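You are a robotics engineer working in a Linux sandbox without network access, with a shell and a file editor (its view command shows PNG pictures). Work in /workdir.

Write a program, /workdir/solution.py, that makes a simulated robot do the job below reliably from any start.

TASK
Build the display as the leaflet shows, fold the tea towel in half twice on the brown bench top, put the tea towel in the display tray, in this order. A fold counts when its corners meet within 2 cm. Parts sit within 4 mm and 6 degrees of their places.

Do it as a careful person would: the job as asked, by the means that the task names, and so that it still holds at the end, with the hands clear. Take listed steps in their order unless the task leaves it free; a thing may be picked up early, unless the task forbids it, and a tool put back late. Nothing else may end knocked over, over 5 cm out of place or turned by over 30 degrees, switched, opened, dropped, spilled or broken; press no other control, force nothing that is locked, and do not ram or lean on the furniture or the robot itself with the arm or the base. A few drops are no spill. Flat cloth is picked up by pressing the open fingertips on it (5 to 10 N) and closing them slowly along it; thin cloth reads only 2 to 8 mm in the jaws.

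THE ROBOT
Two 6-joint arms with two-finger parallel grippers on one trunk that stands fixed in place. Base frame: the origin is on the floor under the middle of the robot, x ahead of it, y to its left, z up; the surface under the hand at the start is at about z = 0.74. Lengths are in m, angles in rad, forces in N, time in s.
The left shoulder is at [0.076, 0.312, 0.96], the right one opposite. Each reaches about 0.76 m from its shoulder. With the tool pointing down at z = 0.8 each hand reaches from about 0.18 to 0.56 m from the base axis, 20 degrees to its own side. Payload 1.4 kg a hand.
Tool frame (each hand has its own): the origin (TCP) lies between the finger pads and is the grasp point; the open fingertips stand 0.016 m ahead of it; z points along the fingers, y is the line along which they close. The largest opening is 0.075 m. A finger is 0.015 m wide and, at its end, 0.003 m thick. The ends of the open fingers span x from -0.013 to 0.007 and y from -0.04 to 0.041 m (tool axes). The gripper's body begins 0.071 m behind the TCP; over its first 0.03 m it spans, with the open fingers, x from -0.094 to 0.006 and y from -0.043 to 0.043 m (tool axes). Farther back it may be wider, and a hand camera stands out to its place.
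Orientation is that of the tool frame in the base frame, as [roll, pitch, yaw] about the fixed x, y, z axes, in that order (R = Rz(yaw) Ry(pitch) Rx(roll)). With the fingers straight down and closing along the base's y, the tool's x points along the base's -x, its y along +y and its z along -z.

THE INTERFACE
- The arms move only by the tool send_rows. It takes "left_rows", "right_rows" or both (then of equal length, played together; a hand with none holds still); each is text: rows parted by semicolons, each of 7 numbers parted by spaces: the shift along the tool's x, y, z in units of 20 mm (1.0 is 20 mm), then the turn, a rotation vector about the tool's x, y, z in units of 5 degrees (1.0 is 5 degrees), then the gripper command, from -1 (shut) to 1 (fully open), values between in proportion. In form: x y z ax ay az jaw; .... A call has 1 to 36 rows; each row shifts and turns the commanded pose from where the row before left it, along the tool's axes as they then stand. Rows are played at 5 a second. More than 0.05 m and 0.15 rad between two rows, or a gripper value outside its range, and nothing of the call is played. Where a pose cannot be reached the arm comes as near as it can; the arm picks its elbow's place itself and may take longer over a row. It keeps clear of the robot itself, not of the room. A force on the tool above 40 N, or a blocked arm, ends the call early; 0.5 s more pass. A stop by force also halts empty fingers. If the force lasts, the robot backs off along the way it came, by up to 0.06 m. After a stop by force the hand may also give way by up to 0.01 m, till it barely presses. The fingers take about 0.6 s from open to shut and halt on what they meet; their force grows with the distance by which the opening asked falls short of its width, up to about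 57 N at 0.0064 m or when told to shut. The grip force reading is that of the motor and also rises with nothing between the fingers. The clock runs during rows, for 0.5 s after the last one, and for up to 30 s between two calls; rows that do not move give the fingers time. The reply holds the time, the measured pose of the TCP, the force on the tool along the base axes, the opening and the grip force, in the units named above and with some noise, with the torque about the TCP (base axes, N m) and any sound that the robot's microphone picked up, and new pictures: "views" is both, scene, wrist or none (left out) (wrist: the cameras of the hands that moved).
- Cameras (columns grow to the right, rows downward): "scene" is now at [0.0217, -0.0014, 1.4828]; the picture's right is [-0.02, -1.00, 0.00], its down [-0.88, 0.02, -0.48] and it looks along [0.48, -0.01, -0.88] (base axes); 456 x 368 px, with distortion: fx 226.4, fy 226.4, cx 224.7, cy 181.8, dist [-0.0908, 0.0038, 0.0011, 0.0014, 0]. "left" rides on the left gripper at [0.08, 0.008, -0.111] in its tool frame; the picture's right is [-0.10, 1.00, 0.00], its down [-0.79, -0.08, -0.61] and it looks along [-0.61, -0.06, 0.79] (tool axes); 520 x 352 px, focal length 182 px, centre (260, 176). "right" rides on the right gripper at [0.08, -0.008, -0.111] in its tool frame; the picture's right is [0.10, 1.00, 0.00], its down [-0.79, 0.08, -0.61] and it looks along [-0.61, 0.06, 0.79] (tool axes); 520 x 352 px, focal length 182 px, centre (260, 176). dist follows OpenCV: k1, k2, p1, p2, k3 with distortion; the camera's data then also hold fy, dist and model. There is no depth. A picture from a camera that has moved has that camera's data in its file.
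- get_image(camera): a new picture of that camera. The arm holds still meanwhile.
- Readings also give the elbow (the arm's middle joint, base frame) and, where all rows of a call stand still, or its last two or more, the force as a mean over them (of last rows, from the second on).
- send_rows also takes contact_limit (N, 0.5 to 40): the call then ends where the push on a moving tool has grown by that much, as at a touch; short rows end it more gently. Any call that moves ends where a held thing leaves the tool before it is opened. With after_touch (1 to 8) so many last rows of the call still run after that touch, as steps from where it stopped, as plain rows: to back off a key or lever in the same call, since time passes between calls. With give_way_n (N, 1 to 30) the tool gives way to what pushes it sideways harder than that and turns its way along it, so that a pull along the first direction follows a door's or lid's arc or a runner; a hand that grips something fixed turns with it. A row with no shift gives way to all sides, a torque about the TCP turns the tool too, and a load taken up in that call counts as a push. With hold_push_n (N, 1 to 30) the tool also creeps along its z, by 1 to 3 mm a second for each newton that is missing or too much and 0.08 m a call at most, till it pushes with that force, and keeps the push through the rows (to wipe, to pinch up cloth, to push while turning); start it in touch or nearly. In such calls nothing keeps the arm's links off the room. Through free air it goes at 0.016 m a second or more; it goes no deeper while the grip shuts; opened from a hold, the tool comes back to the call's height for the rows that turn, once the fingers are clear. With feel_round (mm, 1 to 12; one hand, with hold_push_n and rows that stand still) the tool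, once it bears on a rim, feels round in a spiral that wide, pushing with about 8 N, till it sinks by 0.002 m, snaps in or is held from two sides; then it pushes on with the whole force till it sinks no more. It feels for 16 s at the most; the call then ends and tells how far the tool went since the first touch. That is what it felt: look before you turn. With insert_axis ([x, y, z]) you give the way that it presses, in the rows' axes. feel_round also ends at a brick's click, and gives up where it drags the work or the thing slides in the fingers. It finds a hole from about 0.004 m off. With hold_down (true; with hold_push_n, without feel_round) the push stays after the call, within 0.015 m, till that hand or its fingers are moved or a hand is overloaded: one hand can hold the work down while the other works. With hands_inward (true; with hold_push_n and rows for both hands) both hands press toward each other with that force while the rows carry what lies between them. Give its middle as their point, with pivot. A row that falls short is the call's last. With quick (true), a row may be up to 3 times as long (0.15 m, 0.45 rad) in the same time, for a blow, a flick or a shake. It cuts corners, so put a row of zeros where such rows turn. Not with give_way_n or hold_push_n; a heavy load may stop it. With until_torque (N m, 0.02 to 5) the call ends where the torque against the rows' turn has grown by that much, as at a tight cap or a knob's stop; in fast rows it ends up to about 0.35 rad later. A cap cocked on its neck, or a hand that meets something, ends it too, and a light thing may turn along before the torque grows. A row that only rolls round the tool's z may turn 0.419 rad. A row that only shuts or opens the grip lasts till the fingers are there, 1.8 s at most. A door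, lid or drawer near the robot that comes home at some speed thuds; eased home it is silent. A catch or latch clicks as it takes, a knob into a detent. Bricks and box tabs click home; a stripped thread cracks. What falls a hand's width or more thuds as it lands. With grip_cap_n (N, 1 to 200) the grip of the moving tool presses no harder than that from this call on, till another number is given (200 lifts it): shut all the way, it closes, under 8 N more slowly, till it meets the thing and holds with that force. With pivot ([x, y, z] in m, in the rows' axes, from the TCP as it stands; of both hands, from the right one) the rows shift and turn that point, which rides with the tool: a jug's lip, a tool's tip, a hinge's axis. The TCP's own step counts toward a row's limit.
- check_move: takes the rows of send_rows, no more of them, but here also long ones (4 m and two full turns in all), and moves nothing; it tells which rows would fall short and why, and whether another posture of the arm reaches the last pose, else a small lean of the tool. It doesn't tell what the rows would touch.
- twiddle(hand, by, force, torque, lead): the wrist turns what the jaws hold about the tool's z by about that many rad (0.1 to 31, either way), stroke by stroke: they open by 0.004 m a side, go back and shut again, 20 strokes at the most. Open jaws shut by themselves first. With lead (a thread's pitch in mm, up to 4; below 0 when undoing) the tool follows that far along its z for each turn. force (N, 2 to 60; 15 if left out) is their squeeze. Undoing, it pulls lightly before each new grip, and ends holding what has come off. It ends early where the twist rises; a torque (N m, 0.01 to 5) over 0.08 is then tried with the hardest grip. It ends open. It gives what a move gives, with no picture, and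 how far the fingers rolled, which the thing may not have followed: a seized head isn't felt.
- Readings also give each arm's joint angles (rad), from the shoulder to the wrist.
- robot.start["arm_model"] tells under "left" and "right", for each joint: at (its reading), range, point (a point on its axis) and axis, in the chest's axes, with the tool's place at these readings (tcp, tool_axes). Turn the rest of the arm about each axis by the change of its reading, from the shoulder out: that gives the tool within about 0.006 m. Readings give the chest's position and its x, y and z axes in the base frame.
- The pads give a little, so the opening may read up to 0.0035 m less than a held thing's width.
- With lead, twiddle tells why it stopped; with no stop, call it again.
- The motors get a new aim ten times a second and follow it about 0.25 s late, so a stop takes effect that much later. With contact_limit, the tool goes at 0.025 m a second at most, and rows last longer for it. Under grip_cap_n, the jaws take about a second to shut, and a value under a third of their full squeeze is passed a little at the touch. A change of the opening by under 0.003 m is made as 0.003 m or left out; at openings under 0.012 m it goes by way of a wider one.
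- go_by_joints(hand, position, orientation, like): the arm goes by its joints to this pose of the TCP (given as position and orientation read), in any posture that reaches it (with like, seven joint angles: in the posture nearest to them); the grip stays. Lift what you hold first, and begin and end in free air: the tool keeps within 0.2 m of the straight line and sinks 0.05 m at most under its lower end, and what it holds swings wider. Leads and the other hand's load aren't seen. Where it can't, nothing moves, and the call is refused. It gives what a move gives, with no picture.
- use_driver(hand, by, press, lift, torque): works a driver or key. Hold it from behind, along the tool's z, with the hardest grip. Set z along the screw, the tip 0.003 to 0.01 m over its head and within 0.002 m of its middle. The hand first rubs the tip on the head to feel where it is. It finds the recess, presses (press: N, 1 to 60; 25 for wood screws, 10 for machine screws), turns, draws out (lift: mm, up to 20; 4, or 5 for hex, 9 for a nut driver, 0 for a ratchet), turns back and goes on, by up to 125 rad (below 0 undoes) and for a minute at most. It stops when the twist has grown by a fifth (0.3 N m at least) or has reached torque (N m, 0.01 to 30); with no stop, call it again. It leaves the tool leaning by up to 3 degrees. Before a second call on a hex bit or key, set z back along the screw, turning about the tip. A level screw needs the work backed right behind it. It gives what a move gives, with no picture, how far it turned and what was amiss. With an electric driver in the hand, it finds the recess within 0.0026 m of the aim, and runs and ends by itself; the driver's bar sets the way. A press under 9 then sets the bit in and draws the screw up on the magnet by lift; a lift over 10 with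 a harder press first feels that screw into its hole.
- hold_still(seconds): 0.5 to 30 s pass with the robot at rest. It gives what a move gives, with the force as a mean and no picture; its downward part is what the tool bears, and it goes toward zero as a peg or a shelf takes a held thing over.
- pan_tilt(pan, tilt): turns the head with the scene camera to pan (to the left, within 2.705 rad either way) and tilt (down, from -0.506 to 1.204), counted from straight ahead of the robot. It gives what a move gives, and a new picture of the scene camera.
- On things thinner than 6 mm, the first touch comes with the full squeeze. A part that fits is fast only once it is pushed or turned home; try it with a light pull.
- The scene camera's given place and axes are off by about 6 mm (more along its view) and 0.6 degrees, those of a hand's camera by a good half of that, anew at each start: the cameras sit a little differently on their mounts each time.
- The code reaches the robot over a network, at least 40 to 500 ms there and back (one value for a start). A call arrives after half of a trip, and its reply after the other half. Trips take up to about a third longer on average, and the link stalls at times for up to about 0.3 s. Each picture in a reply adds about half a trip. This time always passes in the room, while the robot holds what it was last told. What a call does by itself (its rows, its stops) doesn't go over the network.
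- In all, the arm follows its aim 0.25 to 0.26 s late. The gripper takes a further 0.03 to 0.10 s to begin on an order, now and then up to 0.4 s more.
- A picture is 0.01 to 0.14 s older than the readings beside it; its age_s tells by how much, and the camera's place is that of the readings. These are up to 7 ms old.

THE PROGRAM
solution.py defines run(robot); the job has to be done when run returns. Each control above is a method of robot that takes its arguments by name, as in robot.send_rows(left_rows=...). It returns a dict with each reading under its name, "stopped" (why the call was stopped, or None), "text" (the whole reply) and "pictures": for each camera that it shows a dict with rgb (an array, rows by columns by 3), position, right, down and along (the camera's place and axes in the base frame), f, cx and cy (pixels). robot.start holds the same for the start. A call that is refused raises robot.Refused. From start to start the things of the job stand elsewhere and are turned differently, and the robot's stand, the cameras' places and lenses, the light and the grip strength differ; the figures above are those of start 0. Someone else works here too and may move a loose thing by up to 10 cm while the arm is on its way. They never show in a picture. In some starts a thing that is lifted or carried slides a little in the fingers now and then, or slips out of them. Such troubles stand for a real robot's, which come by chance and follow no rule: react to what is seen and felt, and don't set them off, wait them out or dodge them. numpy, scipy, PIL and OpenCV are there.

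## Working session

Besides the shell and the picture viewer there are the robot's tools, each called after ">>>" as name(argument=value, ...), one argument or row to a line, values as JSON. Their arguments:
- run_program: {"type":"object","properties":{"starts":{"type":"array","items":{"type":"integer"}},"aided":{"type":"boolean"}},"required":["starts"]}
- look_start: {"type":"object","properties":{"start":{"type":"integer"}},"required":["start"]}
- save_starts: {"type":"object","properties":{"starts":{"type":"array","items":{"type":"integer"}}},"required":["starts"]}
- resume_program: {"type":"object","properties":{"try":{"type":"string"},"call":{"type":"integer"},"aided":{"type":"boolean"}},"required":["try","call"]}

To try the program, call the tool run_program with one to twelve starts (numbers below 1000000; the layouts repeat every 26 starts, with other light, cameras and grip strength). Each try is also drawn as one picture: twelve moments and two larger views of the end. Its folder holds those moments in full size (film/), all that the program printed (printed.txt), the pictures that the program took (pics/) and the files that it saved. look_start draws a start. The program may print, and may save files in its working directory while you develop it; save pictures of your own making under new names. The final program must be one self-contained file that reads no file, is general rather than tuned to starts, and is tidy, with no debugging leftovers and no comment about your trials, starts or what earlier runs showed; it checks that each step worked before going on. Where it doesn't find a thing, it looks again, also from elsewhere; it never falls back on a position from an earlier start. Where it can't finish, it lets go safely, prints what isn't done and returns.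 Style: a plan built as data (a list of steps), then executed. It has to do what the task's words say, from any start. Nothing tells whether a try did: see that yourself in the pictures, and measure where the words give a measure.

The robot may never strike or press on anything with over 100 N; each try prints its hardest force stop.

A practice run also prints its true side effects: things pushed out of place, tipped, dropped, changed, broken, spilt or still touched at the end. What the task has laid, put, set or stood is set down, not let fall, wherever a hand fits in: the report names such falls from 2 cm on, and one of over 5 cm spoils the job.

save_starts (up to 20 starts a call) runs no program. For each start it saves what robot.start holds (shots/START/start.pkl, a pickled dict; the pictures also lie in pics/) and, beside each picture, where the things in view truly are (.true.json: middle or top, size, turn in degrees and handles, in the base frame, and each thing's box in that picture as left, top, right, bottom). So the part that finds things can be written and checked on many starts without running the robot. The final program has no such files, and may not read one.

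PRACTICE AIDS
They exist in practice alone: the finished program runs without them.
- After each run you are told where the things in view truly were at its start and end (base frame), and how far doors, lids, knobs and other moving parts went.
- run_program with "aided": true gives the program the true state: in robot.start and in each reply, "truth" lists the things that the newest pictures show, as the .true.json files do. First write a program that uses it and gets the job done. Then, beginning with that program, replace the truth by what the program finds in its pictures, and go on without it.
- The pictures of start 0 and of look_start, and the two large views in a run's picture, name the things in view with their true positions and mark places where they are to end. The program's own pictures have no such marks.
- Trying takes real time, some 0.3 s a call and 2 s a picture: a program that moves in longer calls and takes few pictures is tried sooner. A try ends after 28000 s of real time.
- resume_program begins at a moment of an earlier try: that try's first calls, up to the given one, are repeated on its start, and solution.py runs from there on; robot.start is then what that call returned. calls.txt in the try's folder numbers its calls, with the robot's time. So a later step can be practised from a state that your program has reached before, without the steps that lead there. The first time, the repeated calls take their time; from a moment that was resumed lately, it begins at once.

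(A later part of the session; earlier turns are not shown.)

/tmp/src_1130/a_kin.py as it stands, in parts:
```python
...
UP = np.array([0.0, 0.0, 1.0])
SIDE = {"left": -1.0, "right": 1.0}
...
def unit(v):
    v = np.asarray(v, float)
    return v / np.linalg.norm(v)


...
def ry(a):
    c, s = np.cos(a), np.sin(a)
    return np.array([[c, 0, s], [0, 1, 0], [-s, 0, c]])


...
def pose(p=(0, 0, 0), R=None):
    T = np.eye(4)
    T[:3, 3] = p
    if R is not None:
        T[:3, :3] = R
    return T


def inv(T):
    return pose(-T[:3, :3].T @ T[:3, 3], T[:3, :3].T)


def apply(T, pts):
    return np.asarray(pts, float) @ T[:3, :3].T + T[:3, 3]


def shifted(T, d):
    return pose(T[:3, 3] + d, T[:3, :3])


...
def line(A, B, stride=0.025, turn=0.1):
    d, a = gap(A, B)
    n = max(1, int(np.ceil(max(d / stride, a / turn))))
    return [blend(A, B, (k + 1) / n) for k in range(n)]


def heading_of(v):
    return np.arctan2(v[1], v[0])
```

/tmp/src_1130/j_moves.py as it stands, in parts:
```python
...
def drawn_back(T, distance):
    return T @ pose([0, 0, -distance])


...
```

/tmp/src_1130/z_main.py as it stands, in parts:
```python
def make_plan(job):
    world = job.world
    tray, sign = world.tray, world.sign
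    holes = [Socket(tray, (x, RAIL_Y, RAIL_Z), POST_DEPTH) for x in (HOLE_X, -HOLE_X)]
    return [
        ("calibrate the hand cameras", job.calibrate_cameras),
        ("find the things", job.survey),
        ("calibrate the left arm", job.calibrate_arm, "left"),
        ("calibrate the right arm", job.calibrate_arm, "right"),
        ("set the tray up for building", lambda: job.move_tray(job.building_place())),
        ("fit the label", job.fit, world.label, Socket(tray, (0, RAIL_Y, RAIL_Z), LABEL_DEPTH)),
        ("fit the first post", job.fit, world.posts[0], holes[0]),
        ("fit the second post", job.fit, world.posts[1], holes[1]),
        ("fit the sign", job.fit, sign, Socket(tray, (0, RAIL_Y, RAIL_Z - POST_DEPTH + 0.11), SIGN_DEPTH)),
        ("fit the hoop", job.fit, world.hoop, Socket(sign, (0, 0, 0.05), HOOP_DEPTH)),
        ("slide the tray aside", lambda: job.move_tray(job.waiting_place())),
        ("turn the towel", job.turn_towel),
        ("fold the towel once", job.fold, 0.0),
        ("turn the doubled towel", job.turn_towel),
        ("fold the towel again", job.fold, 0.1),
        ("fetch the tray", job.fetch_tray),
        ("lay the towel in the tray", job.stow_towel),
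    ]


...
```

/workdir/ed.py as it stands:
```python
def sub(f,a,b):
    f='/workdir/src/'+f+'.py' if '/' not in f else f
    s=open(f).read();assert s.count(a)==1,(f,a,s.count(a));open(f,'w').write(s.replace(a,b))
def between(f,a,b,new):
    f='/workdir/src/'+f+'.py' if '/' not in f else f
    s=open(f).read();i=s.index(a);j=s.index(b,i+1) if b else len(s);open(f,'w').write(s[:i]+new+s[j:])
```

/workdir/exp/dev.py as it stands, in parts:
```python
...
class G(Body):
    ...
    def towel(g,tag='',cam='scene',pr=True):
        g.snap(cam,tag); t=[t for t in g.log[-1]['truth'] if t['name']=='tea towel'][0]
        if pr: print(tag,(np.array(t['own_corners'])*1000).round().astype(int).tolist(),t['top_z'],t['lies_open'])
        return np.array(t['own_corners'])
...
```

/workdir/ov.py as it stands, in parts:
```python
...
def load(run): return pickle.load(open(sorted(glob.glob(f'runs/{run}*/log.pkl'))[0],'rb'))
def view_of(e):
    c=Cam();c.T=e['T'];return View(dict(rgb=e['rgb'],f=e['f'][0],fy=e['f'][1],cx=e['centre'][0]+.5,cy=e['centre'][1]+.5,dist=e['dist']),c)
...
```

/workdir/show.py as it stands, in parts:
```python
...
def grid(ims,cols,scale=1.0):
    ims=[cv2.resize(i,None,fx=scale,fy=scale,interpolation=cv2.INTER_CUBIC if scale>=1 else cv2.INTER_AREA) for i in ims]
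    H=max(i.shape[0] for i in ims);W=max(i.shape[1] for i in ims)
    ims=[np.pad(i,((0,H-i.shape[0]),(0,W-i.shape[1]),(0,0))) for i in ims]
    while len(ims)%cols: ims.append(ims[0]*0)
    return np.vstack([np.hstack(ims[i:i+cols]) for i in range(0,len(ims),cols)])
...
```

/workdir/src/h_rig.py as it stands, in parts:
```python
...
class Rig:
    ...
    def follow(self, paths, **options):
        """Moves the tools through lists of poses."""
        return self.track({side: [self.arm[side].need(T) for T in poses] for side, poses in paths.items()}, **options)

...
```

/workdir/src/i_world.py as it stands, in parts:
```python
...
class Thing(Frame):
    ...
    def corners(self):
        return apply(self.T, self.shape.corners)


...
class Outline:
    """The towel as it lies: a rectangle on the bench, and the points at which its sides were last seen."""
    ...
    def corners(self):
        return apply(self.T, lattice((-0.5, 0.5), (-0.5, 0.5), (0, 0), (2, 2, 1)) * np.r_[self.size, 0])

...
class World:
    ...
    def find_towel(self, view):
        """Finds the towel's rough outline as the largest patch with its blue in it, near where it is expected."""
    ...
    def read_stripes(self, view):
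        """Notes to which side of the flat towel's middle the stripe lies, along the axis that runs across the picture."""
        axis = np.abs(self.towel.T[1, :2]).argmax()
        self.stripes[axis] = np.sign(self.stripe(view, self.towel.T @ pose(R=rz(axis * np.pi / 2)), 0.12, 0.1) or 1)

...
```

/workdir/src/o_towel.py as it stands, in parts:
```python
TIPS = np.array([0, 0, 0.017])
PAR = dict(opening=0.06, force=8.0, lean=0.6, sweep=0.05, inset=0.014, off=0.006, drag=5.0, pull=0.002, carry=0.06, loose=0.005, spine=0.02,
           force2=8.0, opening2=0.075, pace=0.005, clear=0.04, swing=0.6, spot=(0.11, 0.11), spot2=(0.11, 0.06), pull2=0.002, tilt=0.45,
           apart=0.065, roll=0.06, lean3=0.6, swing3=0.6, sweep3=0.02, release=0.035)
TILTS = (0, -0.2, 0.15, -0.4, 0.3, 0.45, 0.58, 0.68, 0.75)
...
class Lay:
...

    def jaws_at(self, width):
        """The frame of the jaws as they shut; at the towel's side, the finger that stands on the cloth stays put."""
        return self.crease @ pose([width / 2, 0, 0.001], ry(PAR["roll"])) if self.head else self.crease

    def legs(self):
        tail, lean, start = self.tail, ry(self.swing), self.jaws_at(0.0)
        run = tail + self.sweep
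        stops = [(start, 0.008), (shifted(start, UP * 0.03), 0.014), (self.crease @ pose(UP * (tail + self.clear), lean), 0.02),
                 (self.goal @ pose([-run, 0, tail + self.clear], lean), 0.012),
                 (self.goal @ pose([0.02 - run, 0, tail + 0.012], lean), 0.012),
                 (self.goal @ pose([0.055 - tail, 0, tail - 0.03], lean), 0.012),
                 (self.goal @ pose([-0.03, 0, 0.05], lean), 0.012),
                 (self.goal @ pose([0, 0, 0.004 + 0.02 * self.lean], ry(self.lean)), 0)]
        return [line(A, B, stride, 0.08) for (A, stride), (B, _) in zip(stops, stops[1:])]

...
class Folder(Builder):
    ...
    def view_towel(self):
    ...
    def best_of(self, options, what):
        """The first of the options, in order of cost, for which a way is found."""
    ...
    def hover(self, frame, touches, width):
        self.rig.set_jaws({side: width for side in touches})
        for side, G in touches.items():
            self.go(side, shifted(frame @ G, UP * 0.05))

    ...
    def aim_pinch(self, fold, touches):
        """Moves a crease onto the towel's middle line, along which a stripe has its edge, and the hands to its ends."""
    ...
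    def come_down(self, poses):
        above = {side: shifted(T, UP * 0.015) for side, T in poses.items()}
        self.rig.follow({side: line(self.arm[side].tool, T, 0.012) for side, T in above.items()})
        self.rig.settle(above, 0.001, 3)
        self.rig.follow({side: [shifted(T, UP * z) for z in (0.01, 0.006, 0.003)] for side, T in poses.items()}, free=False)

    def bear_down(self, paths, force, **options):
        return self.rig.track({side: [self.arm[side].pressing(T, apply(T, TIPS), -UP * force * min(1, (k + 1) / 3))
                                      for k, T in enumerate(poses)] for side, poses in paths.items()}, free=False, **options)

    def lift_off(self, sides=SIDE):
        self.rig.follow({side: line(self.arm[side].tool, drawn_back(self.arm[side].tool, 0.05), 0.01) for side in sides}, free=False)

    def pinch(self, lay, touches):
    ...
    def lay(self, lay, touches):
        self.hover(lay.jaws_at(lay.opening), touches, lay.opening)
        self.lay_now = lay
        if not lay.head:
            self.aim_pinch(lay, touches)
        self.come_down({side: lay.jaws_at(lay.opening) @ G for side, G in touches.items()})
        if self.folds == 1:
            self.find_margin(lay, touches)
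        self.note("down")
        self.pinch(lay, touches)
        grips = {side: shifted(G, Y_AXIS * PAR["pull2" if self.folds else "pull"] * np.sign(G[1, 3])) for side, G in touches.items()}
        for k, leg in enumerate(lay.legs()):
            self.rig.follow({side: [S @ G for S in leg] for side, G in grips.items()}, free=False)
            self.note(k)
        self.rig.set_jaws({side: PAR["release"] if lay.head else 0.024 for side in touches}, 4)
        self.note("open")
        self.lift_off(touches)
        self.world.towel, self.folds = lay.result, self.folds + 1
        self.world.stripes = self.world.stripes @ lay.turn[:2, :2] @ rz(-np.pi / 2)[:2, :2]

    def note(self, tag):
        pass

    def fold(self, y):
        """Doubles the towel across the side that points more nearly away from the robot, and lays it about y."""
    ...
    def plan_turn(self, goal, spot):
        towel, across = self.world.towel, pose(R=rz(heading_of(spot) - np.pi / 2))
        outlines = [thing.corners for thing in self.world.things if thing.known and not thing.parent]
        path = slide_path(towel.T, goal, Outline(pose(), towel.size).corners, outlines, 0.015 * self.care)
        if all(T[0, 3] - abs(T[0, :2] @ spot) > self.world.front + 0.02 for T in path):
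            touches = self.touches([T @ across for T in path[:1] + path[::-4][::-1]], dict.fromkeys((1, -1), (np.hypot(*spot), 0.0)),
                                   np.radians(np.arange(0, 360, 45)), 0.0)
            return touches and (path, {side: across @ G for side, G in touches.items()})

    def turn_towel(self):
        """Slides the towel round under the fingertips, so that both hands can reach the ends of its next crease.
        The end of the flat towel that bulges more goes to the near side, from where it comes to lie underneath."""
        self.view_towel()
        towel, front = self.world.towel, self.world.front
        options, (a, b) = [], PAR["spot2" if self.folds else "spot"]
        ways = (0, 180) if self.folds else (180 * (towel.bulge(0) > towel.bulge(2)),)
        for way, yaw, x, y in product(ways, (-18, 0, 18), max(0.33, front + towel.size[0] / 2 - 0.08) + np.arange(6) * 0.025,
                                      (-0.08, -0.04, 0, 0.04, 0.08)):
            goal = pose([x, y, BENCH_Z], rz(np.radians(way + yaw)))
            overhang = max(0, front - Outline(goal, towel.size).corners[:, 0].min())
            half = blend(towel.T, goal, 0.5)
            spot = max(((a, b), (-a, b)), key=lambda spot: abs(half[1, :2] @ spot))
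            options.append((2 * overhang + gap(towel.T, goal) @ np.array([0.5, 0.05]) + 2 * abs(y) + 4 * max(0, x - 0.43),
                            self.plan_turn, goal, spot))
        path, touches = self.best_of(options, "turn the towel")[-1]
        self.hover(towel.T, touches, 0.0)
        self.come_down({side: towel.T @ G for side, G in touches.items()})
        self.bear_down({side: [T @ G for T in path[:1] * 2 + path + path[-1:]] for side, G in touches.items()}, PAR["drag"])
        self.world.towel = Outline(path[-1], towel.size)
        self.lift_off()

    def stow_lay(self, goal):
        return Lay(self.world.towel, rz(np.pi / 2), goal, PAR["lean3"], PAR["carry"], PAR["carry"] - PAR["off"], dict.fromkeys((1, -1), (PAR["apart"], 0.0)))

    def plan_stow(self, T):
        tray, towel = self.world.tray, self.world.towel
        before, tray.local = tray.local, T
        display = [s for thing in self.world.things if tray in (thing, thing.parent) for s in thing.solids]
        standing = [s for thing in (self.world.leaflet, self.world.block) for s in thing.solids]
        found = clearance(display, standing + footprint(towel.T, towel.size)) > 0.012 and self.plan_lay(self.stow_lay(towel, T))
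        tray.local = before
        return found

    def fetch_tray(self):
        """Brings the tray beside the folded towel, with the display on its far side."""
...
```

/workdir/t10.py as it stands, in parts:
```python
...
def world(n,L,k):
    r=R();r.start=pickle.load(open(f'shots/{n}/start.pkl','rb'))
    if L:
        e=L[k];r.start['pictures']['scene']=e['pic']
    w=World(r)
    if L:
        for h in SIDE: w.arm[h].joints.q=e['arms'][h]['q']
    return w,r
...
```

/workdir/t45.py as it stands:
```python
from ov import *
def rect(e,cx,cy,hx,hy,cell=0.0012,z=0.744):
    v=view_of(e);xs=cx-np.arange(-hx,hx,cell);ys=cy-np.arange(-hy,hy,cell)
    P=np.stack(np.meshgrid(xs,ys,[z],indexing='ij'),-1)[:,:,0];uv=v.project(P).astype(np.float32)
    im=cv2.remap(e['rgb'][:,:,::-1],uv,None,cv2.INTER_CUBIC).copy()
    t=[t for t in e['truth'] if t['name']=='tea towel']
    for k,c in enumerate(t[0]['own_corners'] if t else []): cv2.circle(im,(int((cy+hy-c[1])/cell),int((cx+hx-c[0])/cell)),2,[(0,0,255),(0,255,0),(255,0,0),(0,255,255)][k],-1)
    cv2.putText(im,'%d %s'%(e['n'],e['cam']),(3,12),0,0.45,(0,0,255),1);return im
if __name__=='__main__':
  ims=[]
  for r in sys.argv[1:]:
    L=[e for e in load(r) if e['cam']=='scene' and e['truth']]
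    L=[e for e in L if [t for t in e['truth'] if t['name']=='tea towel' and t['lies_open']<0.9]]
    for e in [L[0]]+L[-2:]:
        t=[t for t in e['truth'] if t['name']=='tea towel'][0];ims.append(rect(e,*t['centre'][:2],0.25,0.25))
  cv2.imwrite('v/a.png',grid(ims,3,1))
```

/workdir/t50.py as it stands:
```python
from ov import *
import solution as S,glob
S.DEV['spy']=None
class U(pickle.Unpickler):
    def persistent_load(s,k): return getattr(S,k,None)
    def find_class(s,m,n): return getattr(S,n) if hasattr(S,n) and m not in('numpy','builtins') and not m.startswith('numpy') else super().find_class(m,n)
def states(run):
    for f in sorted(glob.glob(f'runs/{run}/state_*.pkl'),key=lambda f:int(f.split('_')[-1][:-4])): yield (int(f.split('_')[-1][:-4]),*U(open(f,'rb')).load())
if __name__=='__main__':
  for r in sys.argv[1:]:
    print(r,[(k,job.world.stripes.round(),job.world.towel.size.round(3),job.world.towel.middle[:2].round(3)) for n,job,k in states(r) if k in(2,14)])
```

```bash
cd /workdir && cat > t58.py <<'E'
from t50 import *
class Stop(Exception): pass
def info(r,step):
    n,job,k=[s for s in states(r) if s[2]==step][0]
    L=[e for e in load(r) if e['cam']=='scene' and e['n']>n][0]
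    job.view_towel=lambda:None
    job.world.find_towel(view_of(L))
    b=job.best_of
    def spy(o,w):
        f=b(o,w);path,t=f[-1]
        print(r[4:],'care',job.care,'front %.3f'%job.world.front,'from',path[0][:2,3].round(2),'%.0f'%np.degrees(heading_of(path[0][:3,0])),'to',path[-1][:2,3].round(2),'%.0f'%np.degrees(heading_of(path[-1][:3,0])),'n',len(path),
          [(apply(G,TIPS)[:2].round(2),int(np.degrees(np.arccos(-G[2,2])))) for G in t.values()],'overhang %.3f'%max(job.world.front-S.Outline(T,job.world.towel.size).corners[:,0].min() for T in path));raise Stop
    job.best_of=spy
    try: job.turn_towel()
    except Stop: pass
for r in sys.argv[1:]: info(r,11)
E
python3 t58.py 037_start12 037_start35 037_start0 037_start18 037_start27 037_start45 037_start74 037_start83 037_start98; python3 - <<'E'
from PIL import Image
a=[Image.open(f'/workdir/runs/037_start12/film/{n}.png') for n in('07_145s','08_176s','09_205s')];print(a[0].size)
w,h=a[0].size;im=Image.new('RGB',(3*w,h));[im.paste(x,(k*w,0)) for k,x in enumerate(a)];im.resize((1500,int(500*h/w))).save('/workdir/v/a.png')
E
```

```text
start12 care 1.0 front 0.197 from [ 0.39 -0.04] 89 to [0.42 0.  ] 180 n 28 [(array([ 0.11, -0.11]), 0), (array([-0.11,  0.11]), 0)] overhang 0.067
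start35 care 1.0 front 0.168 from [0.35 0.06] 92 to [0.4 0. ] 180 n 27 [(array([ 0.11, -0.11]), 0), (array([-0.11,  0.11]), 11)] overhang 0.066
start0 care 1.0 front 0.248 from [0.45 0.12] 89 to [0.43 0.  ] -180 n 28 [(array([ 0.11, -0.11]), 0), (array([-0.11,  0.11]), 17)] overhang 0.100
start18 care 1.0 front 0.248 from [ 0.44 -0.09] 89 to [ 0.43 -0.02] 180 n 28 [(array([ 0.11, -0.11]), 25), (array([-0.11,  0.11]), 8)] overhang 0.094
start27 care 1.0 front 0.345 from [0.54 0.03] 88 to [0.5 0. ] 180 n 28 [(array([ 0.11, -0.11]), 42), (array([-0.11,  0.11]), 33)] overhang 0.122
start45 care 1.0 front 0.300 from [0.49 0.12] 92 to [0.45 0.  ] 180 n 27 [(array([ 0.11, -0.11]), 25), (array([-0.11,  0.11]), 17)] overhang 0.118
start74 care 1.0 front 0.210 from [ 0.4  -0.04] 89 to [ 0.35 -0.  ] 180 n 31 [(array([ 0.11, -0.11]), 11), (array([-0.11,  0.11]), 0)] overhang 0.193
start83 care 1.0 front 0.261 from [ 0.45 -0.04] 89 to [0.44 0.  ] 180 n 29 [(array([ 0.11, -0.11]), 25), (array([-0.11,  0.11]), 17)] overhang 0.089
start98 care 1.0 front 0.274 from [0.46 0.1 ] 91 to [ 0.43 -0.  ] 180 n 29 [(array([ 0.11, -0.11]), 17), (array([-0.11,  0.11]), 17)] overhang 0.185
(640, 400)
```

View /workdir/v/a.png

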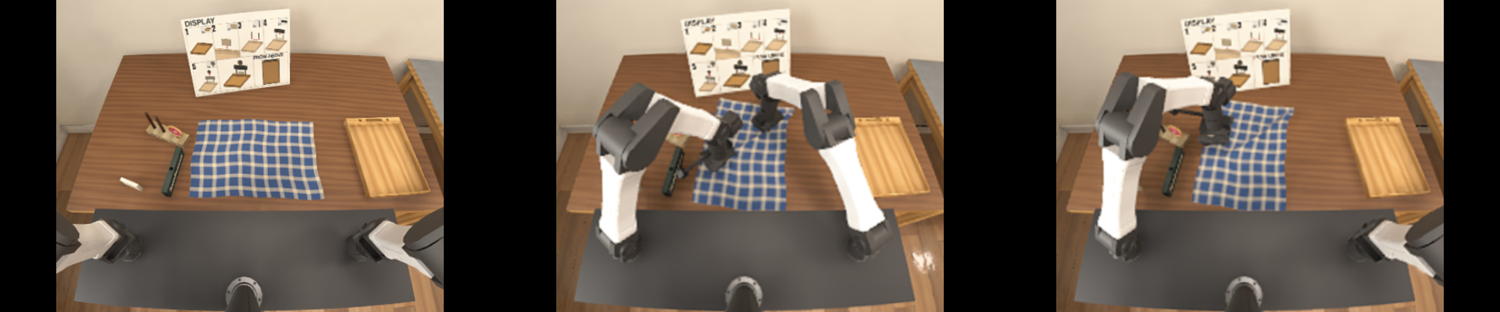

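```bash
cd /workdir && cat > t59.py <<'E'
from t50 import *
from t45 import rect
class Stop(Exception): pass
ims=[]
def info(r):
    n,job,k=[s for s in states(r) if s[2]==12][0];A=[e for e in load(r) if e['n']>n]
    w=job.world;job.view_towel=lambda:None
    v=view_of(A[0]);w.find_towel(v);w.read_stripes(v)
    def lay(fold,touches):
        P={e['cam']:e for e in A[1:3]};w.picture=lambda s:view_of(P[s]);w.screens=lambda v,t=None:[]
        c0=fold.crease;st=w.stripe
        def sp(*a): x=st(*a);print('  stripe',x);return x
        w.stripe=sp
        job.aim_pinch(fold,touches);c1=fold.crease
        t=[t for t in A[0]['truth'] if t['name']=='tea towel'][0];C=np.array(t['own_corners'])
        print(r,w.stripes,(apply(inv(c1),[(C[0]+C[3])/2,(C[1]+C[2])/2])*1000).round(),(apply(inv(c0),C)*1000).round().tolist())
        for e in A[:3]:
            cx,cy=c1[:2,3];h=0.25;cell=0.0012;im=rect(e,cx,cy,0.2,h*0.85,cell)
            px=lambda p:(int((cy+h*0.85-p[1])/cell),int((cx+0.2-p[0])/cell))
            for c,col in((c0,(0,255,255)),(c1,(0,0,255))): cv2.line(im,*[px(p) for p in apply(c,[[0,-.17,0],[0,.17,0]])],col,1)
            ims.append(im)
    job.lay=lay;job.fold(0.0)
for r in sys.argv[1:]: info(r)
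cv2.imwrite('v/a.png',grid(ims,3,1))
E
python3 t59.py 037_start12 037_start35 037_start45
```

```text
  stripe -0.009504583783272139
  stripe -0.020873746180203493
037_start12 [ 1. -1.] [[ -53.  167.    2.]
 [   6. -143.    3.]] [[-246.0, 170.0, 4.0], [-245.0, -147.0, 5.0], [215.0, -139.0, 1.0], [191.0, 176.0, 1.0]]
  stripe 0.015658681047056294
  stripe -0.022389706326461156
037_start35 [1. 1.] [[ -67.  137.    1.]
 [  67. -146.    3.]] [[-262.0, 55.0, 1.0], [-136.0, -234.0, 5.0], [284.0, -63.0, 1.0], [161.0, 224.0, 1.0]]
  stripe 0.007069866288776838
  stripe 0.004631324009553037
037_start45 [ 1. -1.] [[  -9.  165.    0.]
 [  -5. -150.    3.]] [[-242.0, 162.0, 1.0], [-234.0, -156.0, 5.0], [223.0, -145.0, 1.0], [216.0, 168.0, 0.0]]
```

View /workdir/v/a.png

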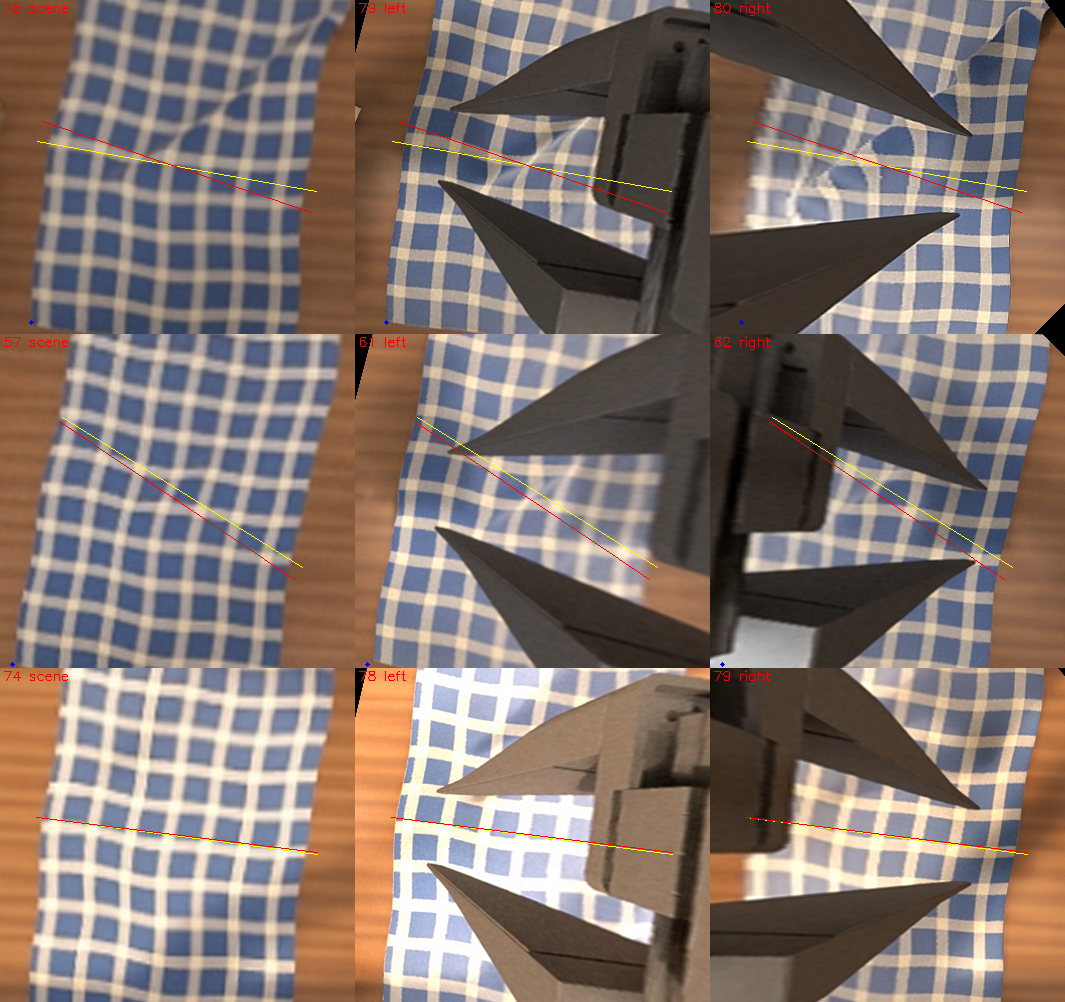

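```bash
cd /workdir && cat ed.py && cp -r src /tmp/src_1230 && python3 - <<'E'
from ed import *
f='src/o_towel.py'
sub(f,"opening2=0.075","opening2=0.06")
sub(f,"apart=0.065, roll=0.06,","apart=0.065, stack=0.008, dragw=0.0, stroke=0.03, light=3.0,")
between(f,"    def jaws_at(self, width):","    def legs(self):",'''    def jaws_at(self, width):
        """The frame of the jaws as they shut. At the towel's side, one finger stands still on the plies while the
        other one scoops along the bench."""
        if not self.head:
            return self.crease
        roll = np.arcsin(PAR["stack"] / max(width, PAR["stack"] / np.sin(self.swing)))
        return self.crease @ pose(UP * PAR["stack"], ry(roll)) @ pose([width / 2, 0, 0])

''')
sub(f,'''        path, touches = self.best_of(options, "turn the towel")[-1]
        self.hover(towel.T, touches, 0.0)
        self.come_down({side: towel.T @ G for side, G in touches.items()})
        self.bear_down({side: [T @ G for T in path[:1] * 2 + path + path[-1:]] for side, G in touches.items()}, PAR["drag"])
        self.world.towel = Outline(path[-1], towel.size)
        self.lift_off()
''','''        path, touches = self.best_of(options, "turn the towel")[-1]
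        self.stroke({side: [T @ G for T in path] for side, G in touches.items()}, PAR["drag"], PAR["dragw"])
        self.world.towel = Outline(path[-1], towel.size)

    def stroke(self, paths, force, width=0.0):
        """Draws the fingertips along the cloth."""
        self.hover(pose(), {side: poses[0] for side, poses in paths.items()}, width)
        self.come_down({side: poses[0] for side, poses in paths.items()})
        self.bear_down({side: poses[:1] * 2 + poses + poses[-1:] for side, poses in paths.items()}, force)
        self.lift_off()

    def smooth_towel(self):
        """Strokes the towel outward across the diagonal along which turning it may have raised a ridge."""
        self.view_towel()
        towel = self.world.towel
        options = [(-a, self.plan_turn, towel.T, (a, 0.09)) for a in (0.12, 0.09, 0.06)]
        touches = self.best_of(options, "smooth the towel")[-1][1]
        self.stroke({side: [towel.T @ shifted(G, unit(apply(G, TIPS) * (1, 1, 0)) * out) for out in np.linspace(0, PAR["stroke"], 7)]
                     for side, G in touches.items()}, PAR["light"])
''')
sub(f,'''        self.note("open")
        self.lift_off(touches)
''','''        self.note("open")
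        self.lift_off(touches, jaws={side: np.linspace(self.arm[side].jaw, 1, 8) for side in touches})
''')
sub(f,'''    def lift_off(self, sides=SIDE):
        self.rig.follow({side: line(self.arm[side].tool, drawn_back(self.arm[side].tool, 0.05), 0.01) for side in sides}, free=False)
''','''    def lift_off(self, sides=SIDE, **options):
        self.rig.follow({side: line(self.arm[side].tool, drawn_back(self.arm[side].tool, 0.06), 0.01) for side in sides},
                        free=False, **options)
''')
sub(f,"np.radians(np.arange(0, 360, 45)), 0.0)",'np.radians(np.arange(0, 360, 45)), PAR["dragw"])')
sub('src/z_main.py','''        ("turn the towel", job.turn_towel),''','''        ("turn the towel", lambda: (job.turn_towel(), job.smooth_towel())),''')
E
python3 mk.py "exp='cloth1',verbose=0,acts='',par=[dict(stow='22'),dict(opening2=0.05,carry=0.045,stow='22'),dict(opening2=0.05,dragw=0.06,stow='22'),dict(opening2=0.04,carry=0.045,dragw=0.06,stow='22')]"; cat t55.py; cat dt.sh; timeout 500 python3 t55.py 12 2>&1 | tail
```

```text
def sub(f,a,b):
    f='/workdir/src/'+f+'.py' if '/' not in f else f
    s=open(f).read();assert s.count(a)==1,(f,a,s.count(a));open(f,'w').write(s.replace(a,b))
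def between(f,a,b,new):
    f='/workdir/src/'+f+'.py' if '/' not in f else f
    s=open(f).read();i=s.index(a);j=s.index(b,i+1) if b else len(s);open(f,'w').write(s[:i]+new+s[j:])
from t30 import *
exec(open('exp/cloth1.py').read().split('def one_hand')[1].join(['def one_hand','']).split('def towel_steps')[0])
D.make_plan=lambda job:plan(job)[:5]+[('',bench_stow,job,m) for m in '21']
for n in map(int,sys.argv[1:]): dry(n,0,0)
(OMP_NUM_THREADS=1 python3 t30.py 0 1 2 3 4 5 6 7 8 9 10 11 12 > /tmp/a.txt & OMP_NUM_THREADS=1 python3 t30.py 13 14 15 16 17 18 19 20 21 22 23 24 25 > /tmp/b.txt; wait); cat /tmp/a.txt /tmp/b.txt
12 | d | l0 r0[0.43 0.  ] 180 oh7/1 j13 | [0.33 0.  ] -0 l9 r9 L0.6 | l9 r0[0.43 0.  ] 18 oh-3/-4 j1 | [0.33 0.06] -0 l9 r26 L0.6 | [0.37 0.  ] -0 l9 r43 L0.6 | [0.37 0.08] -0 l0 L0.6 7s
```

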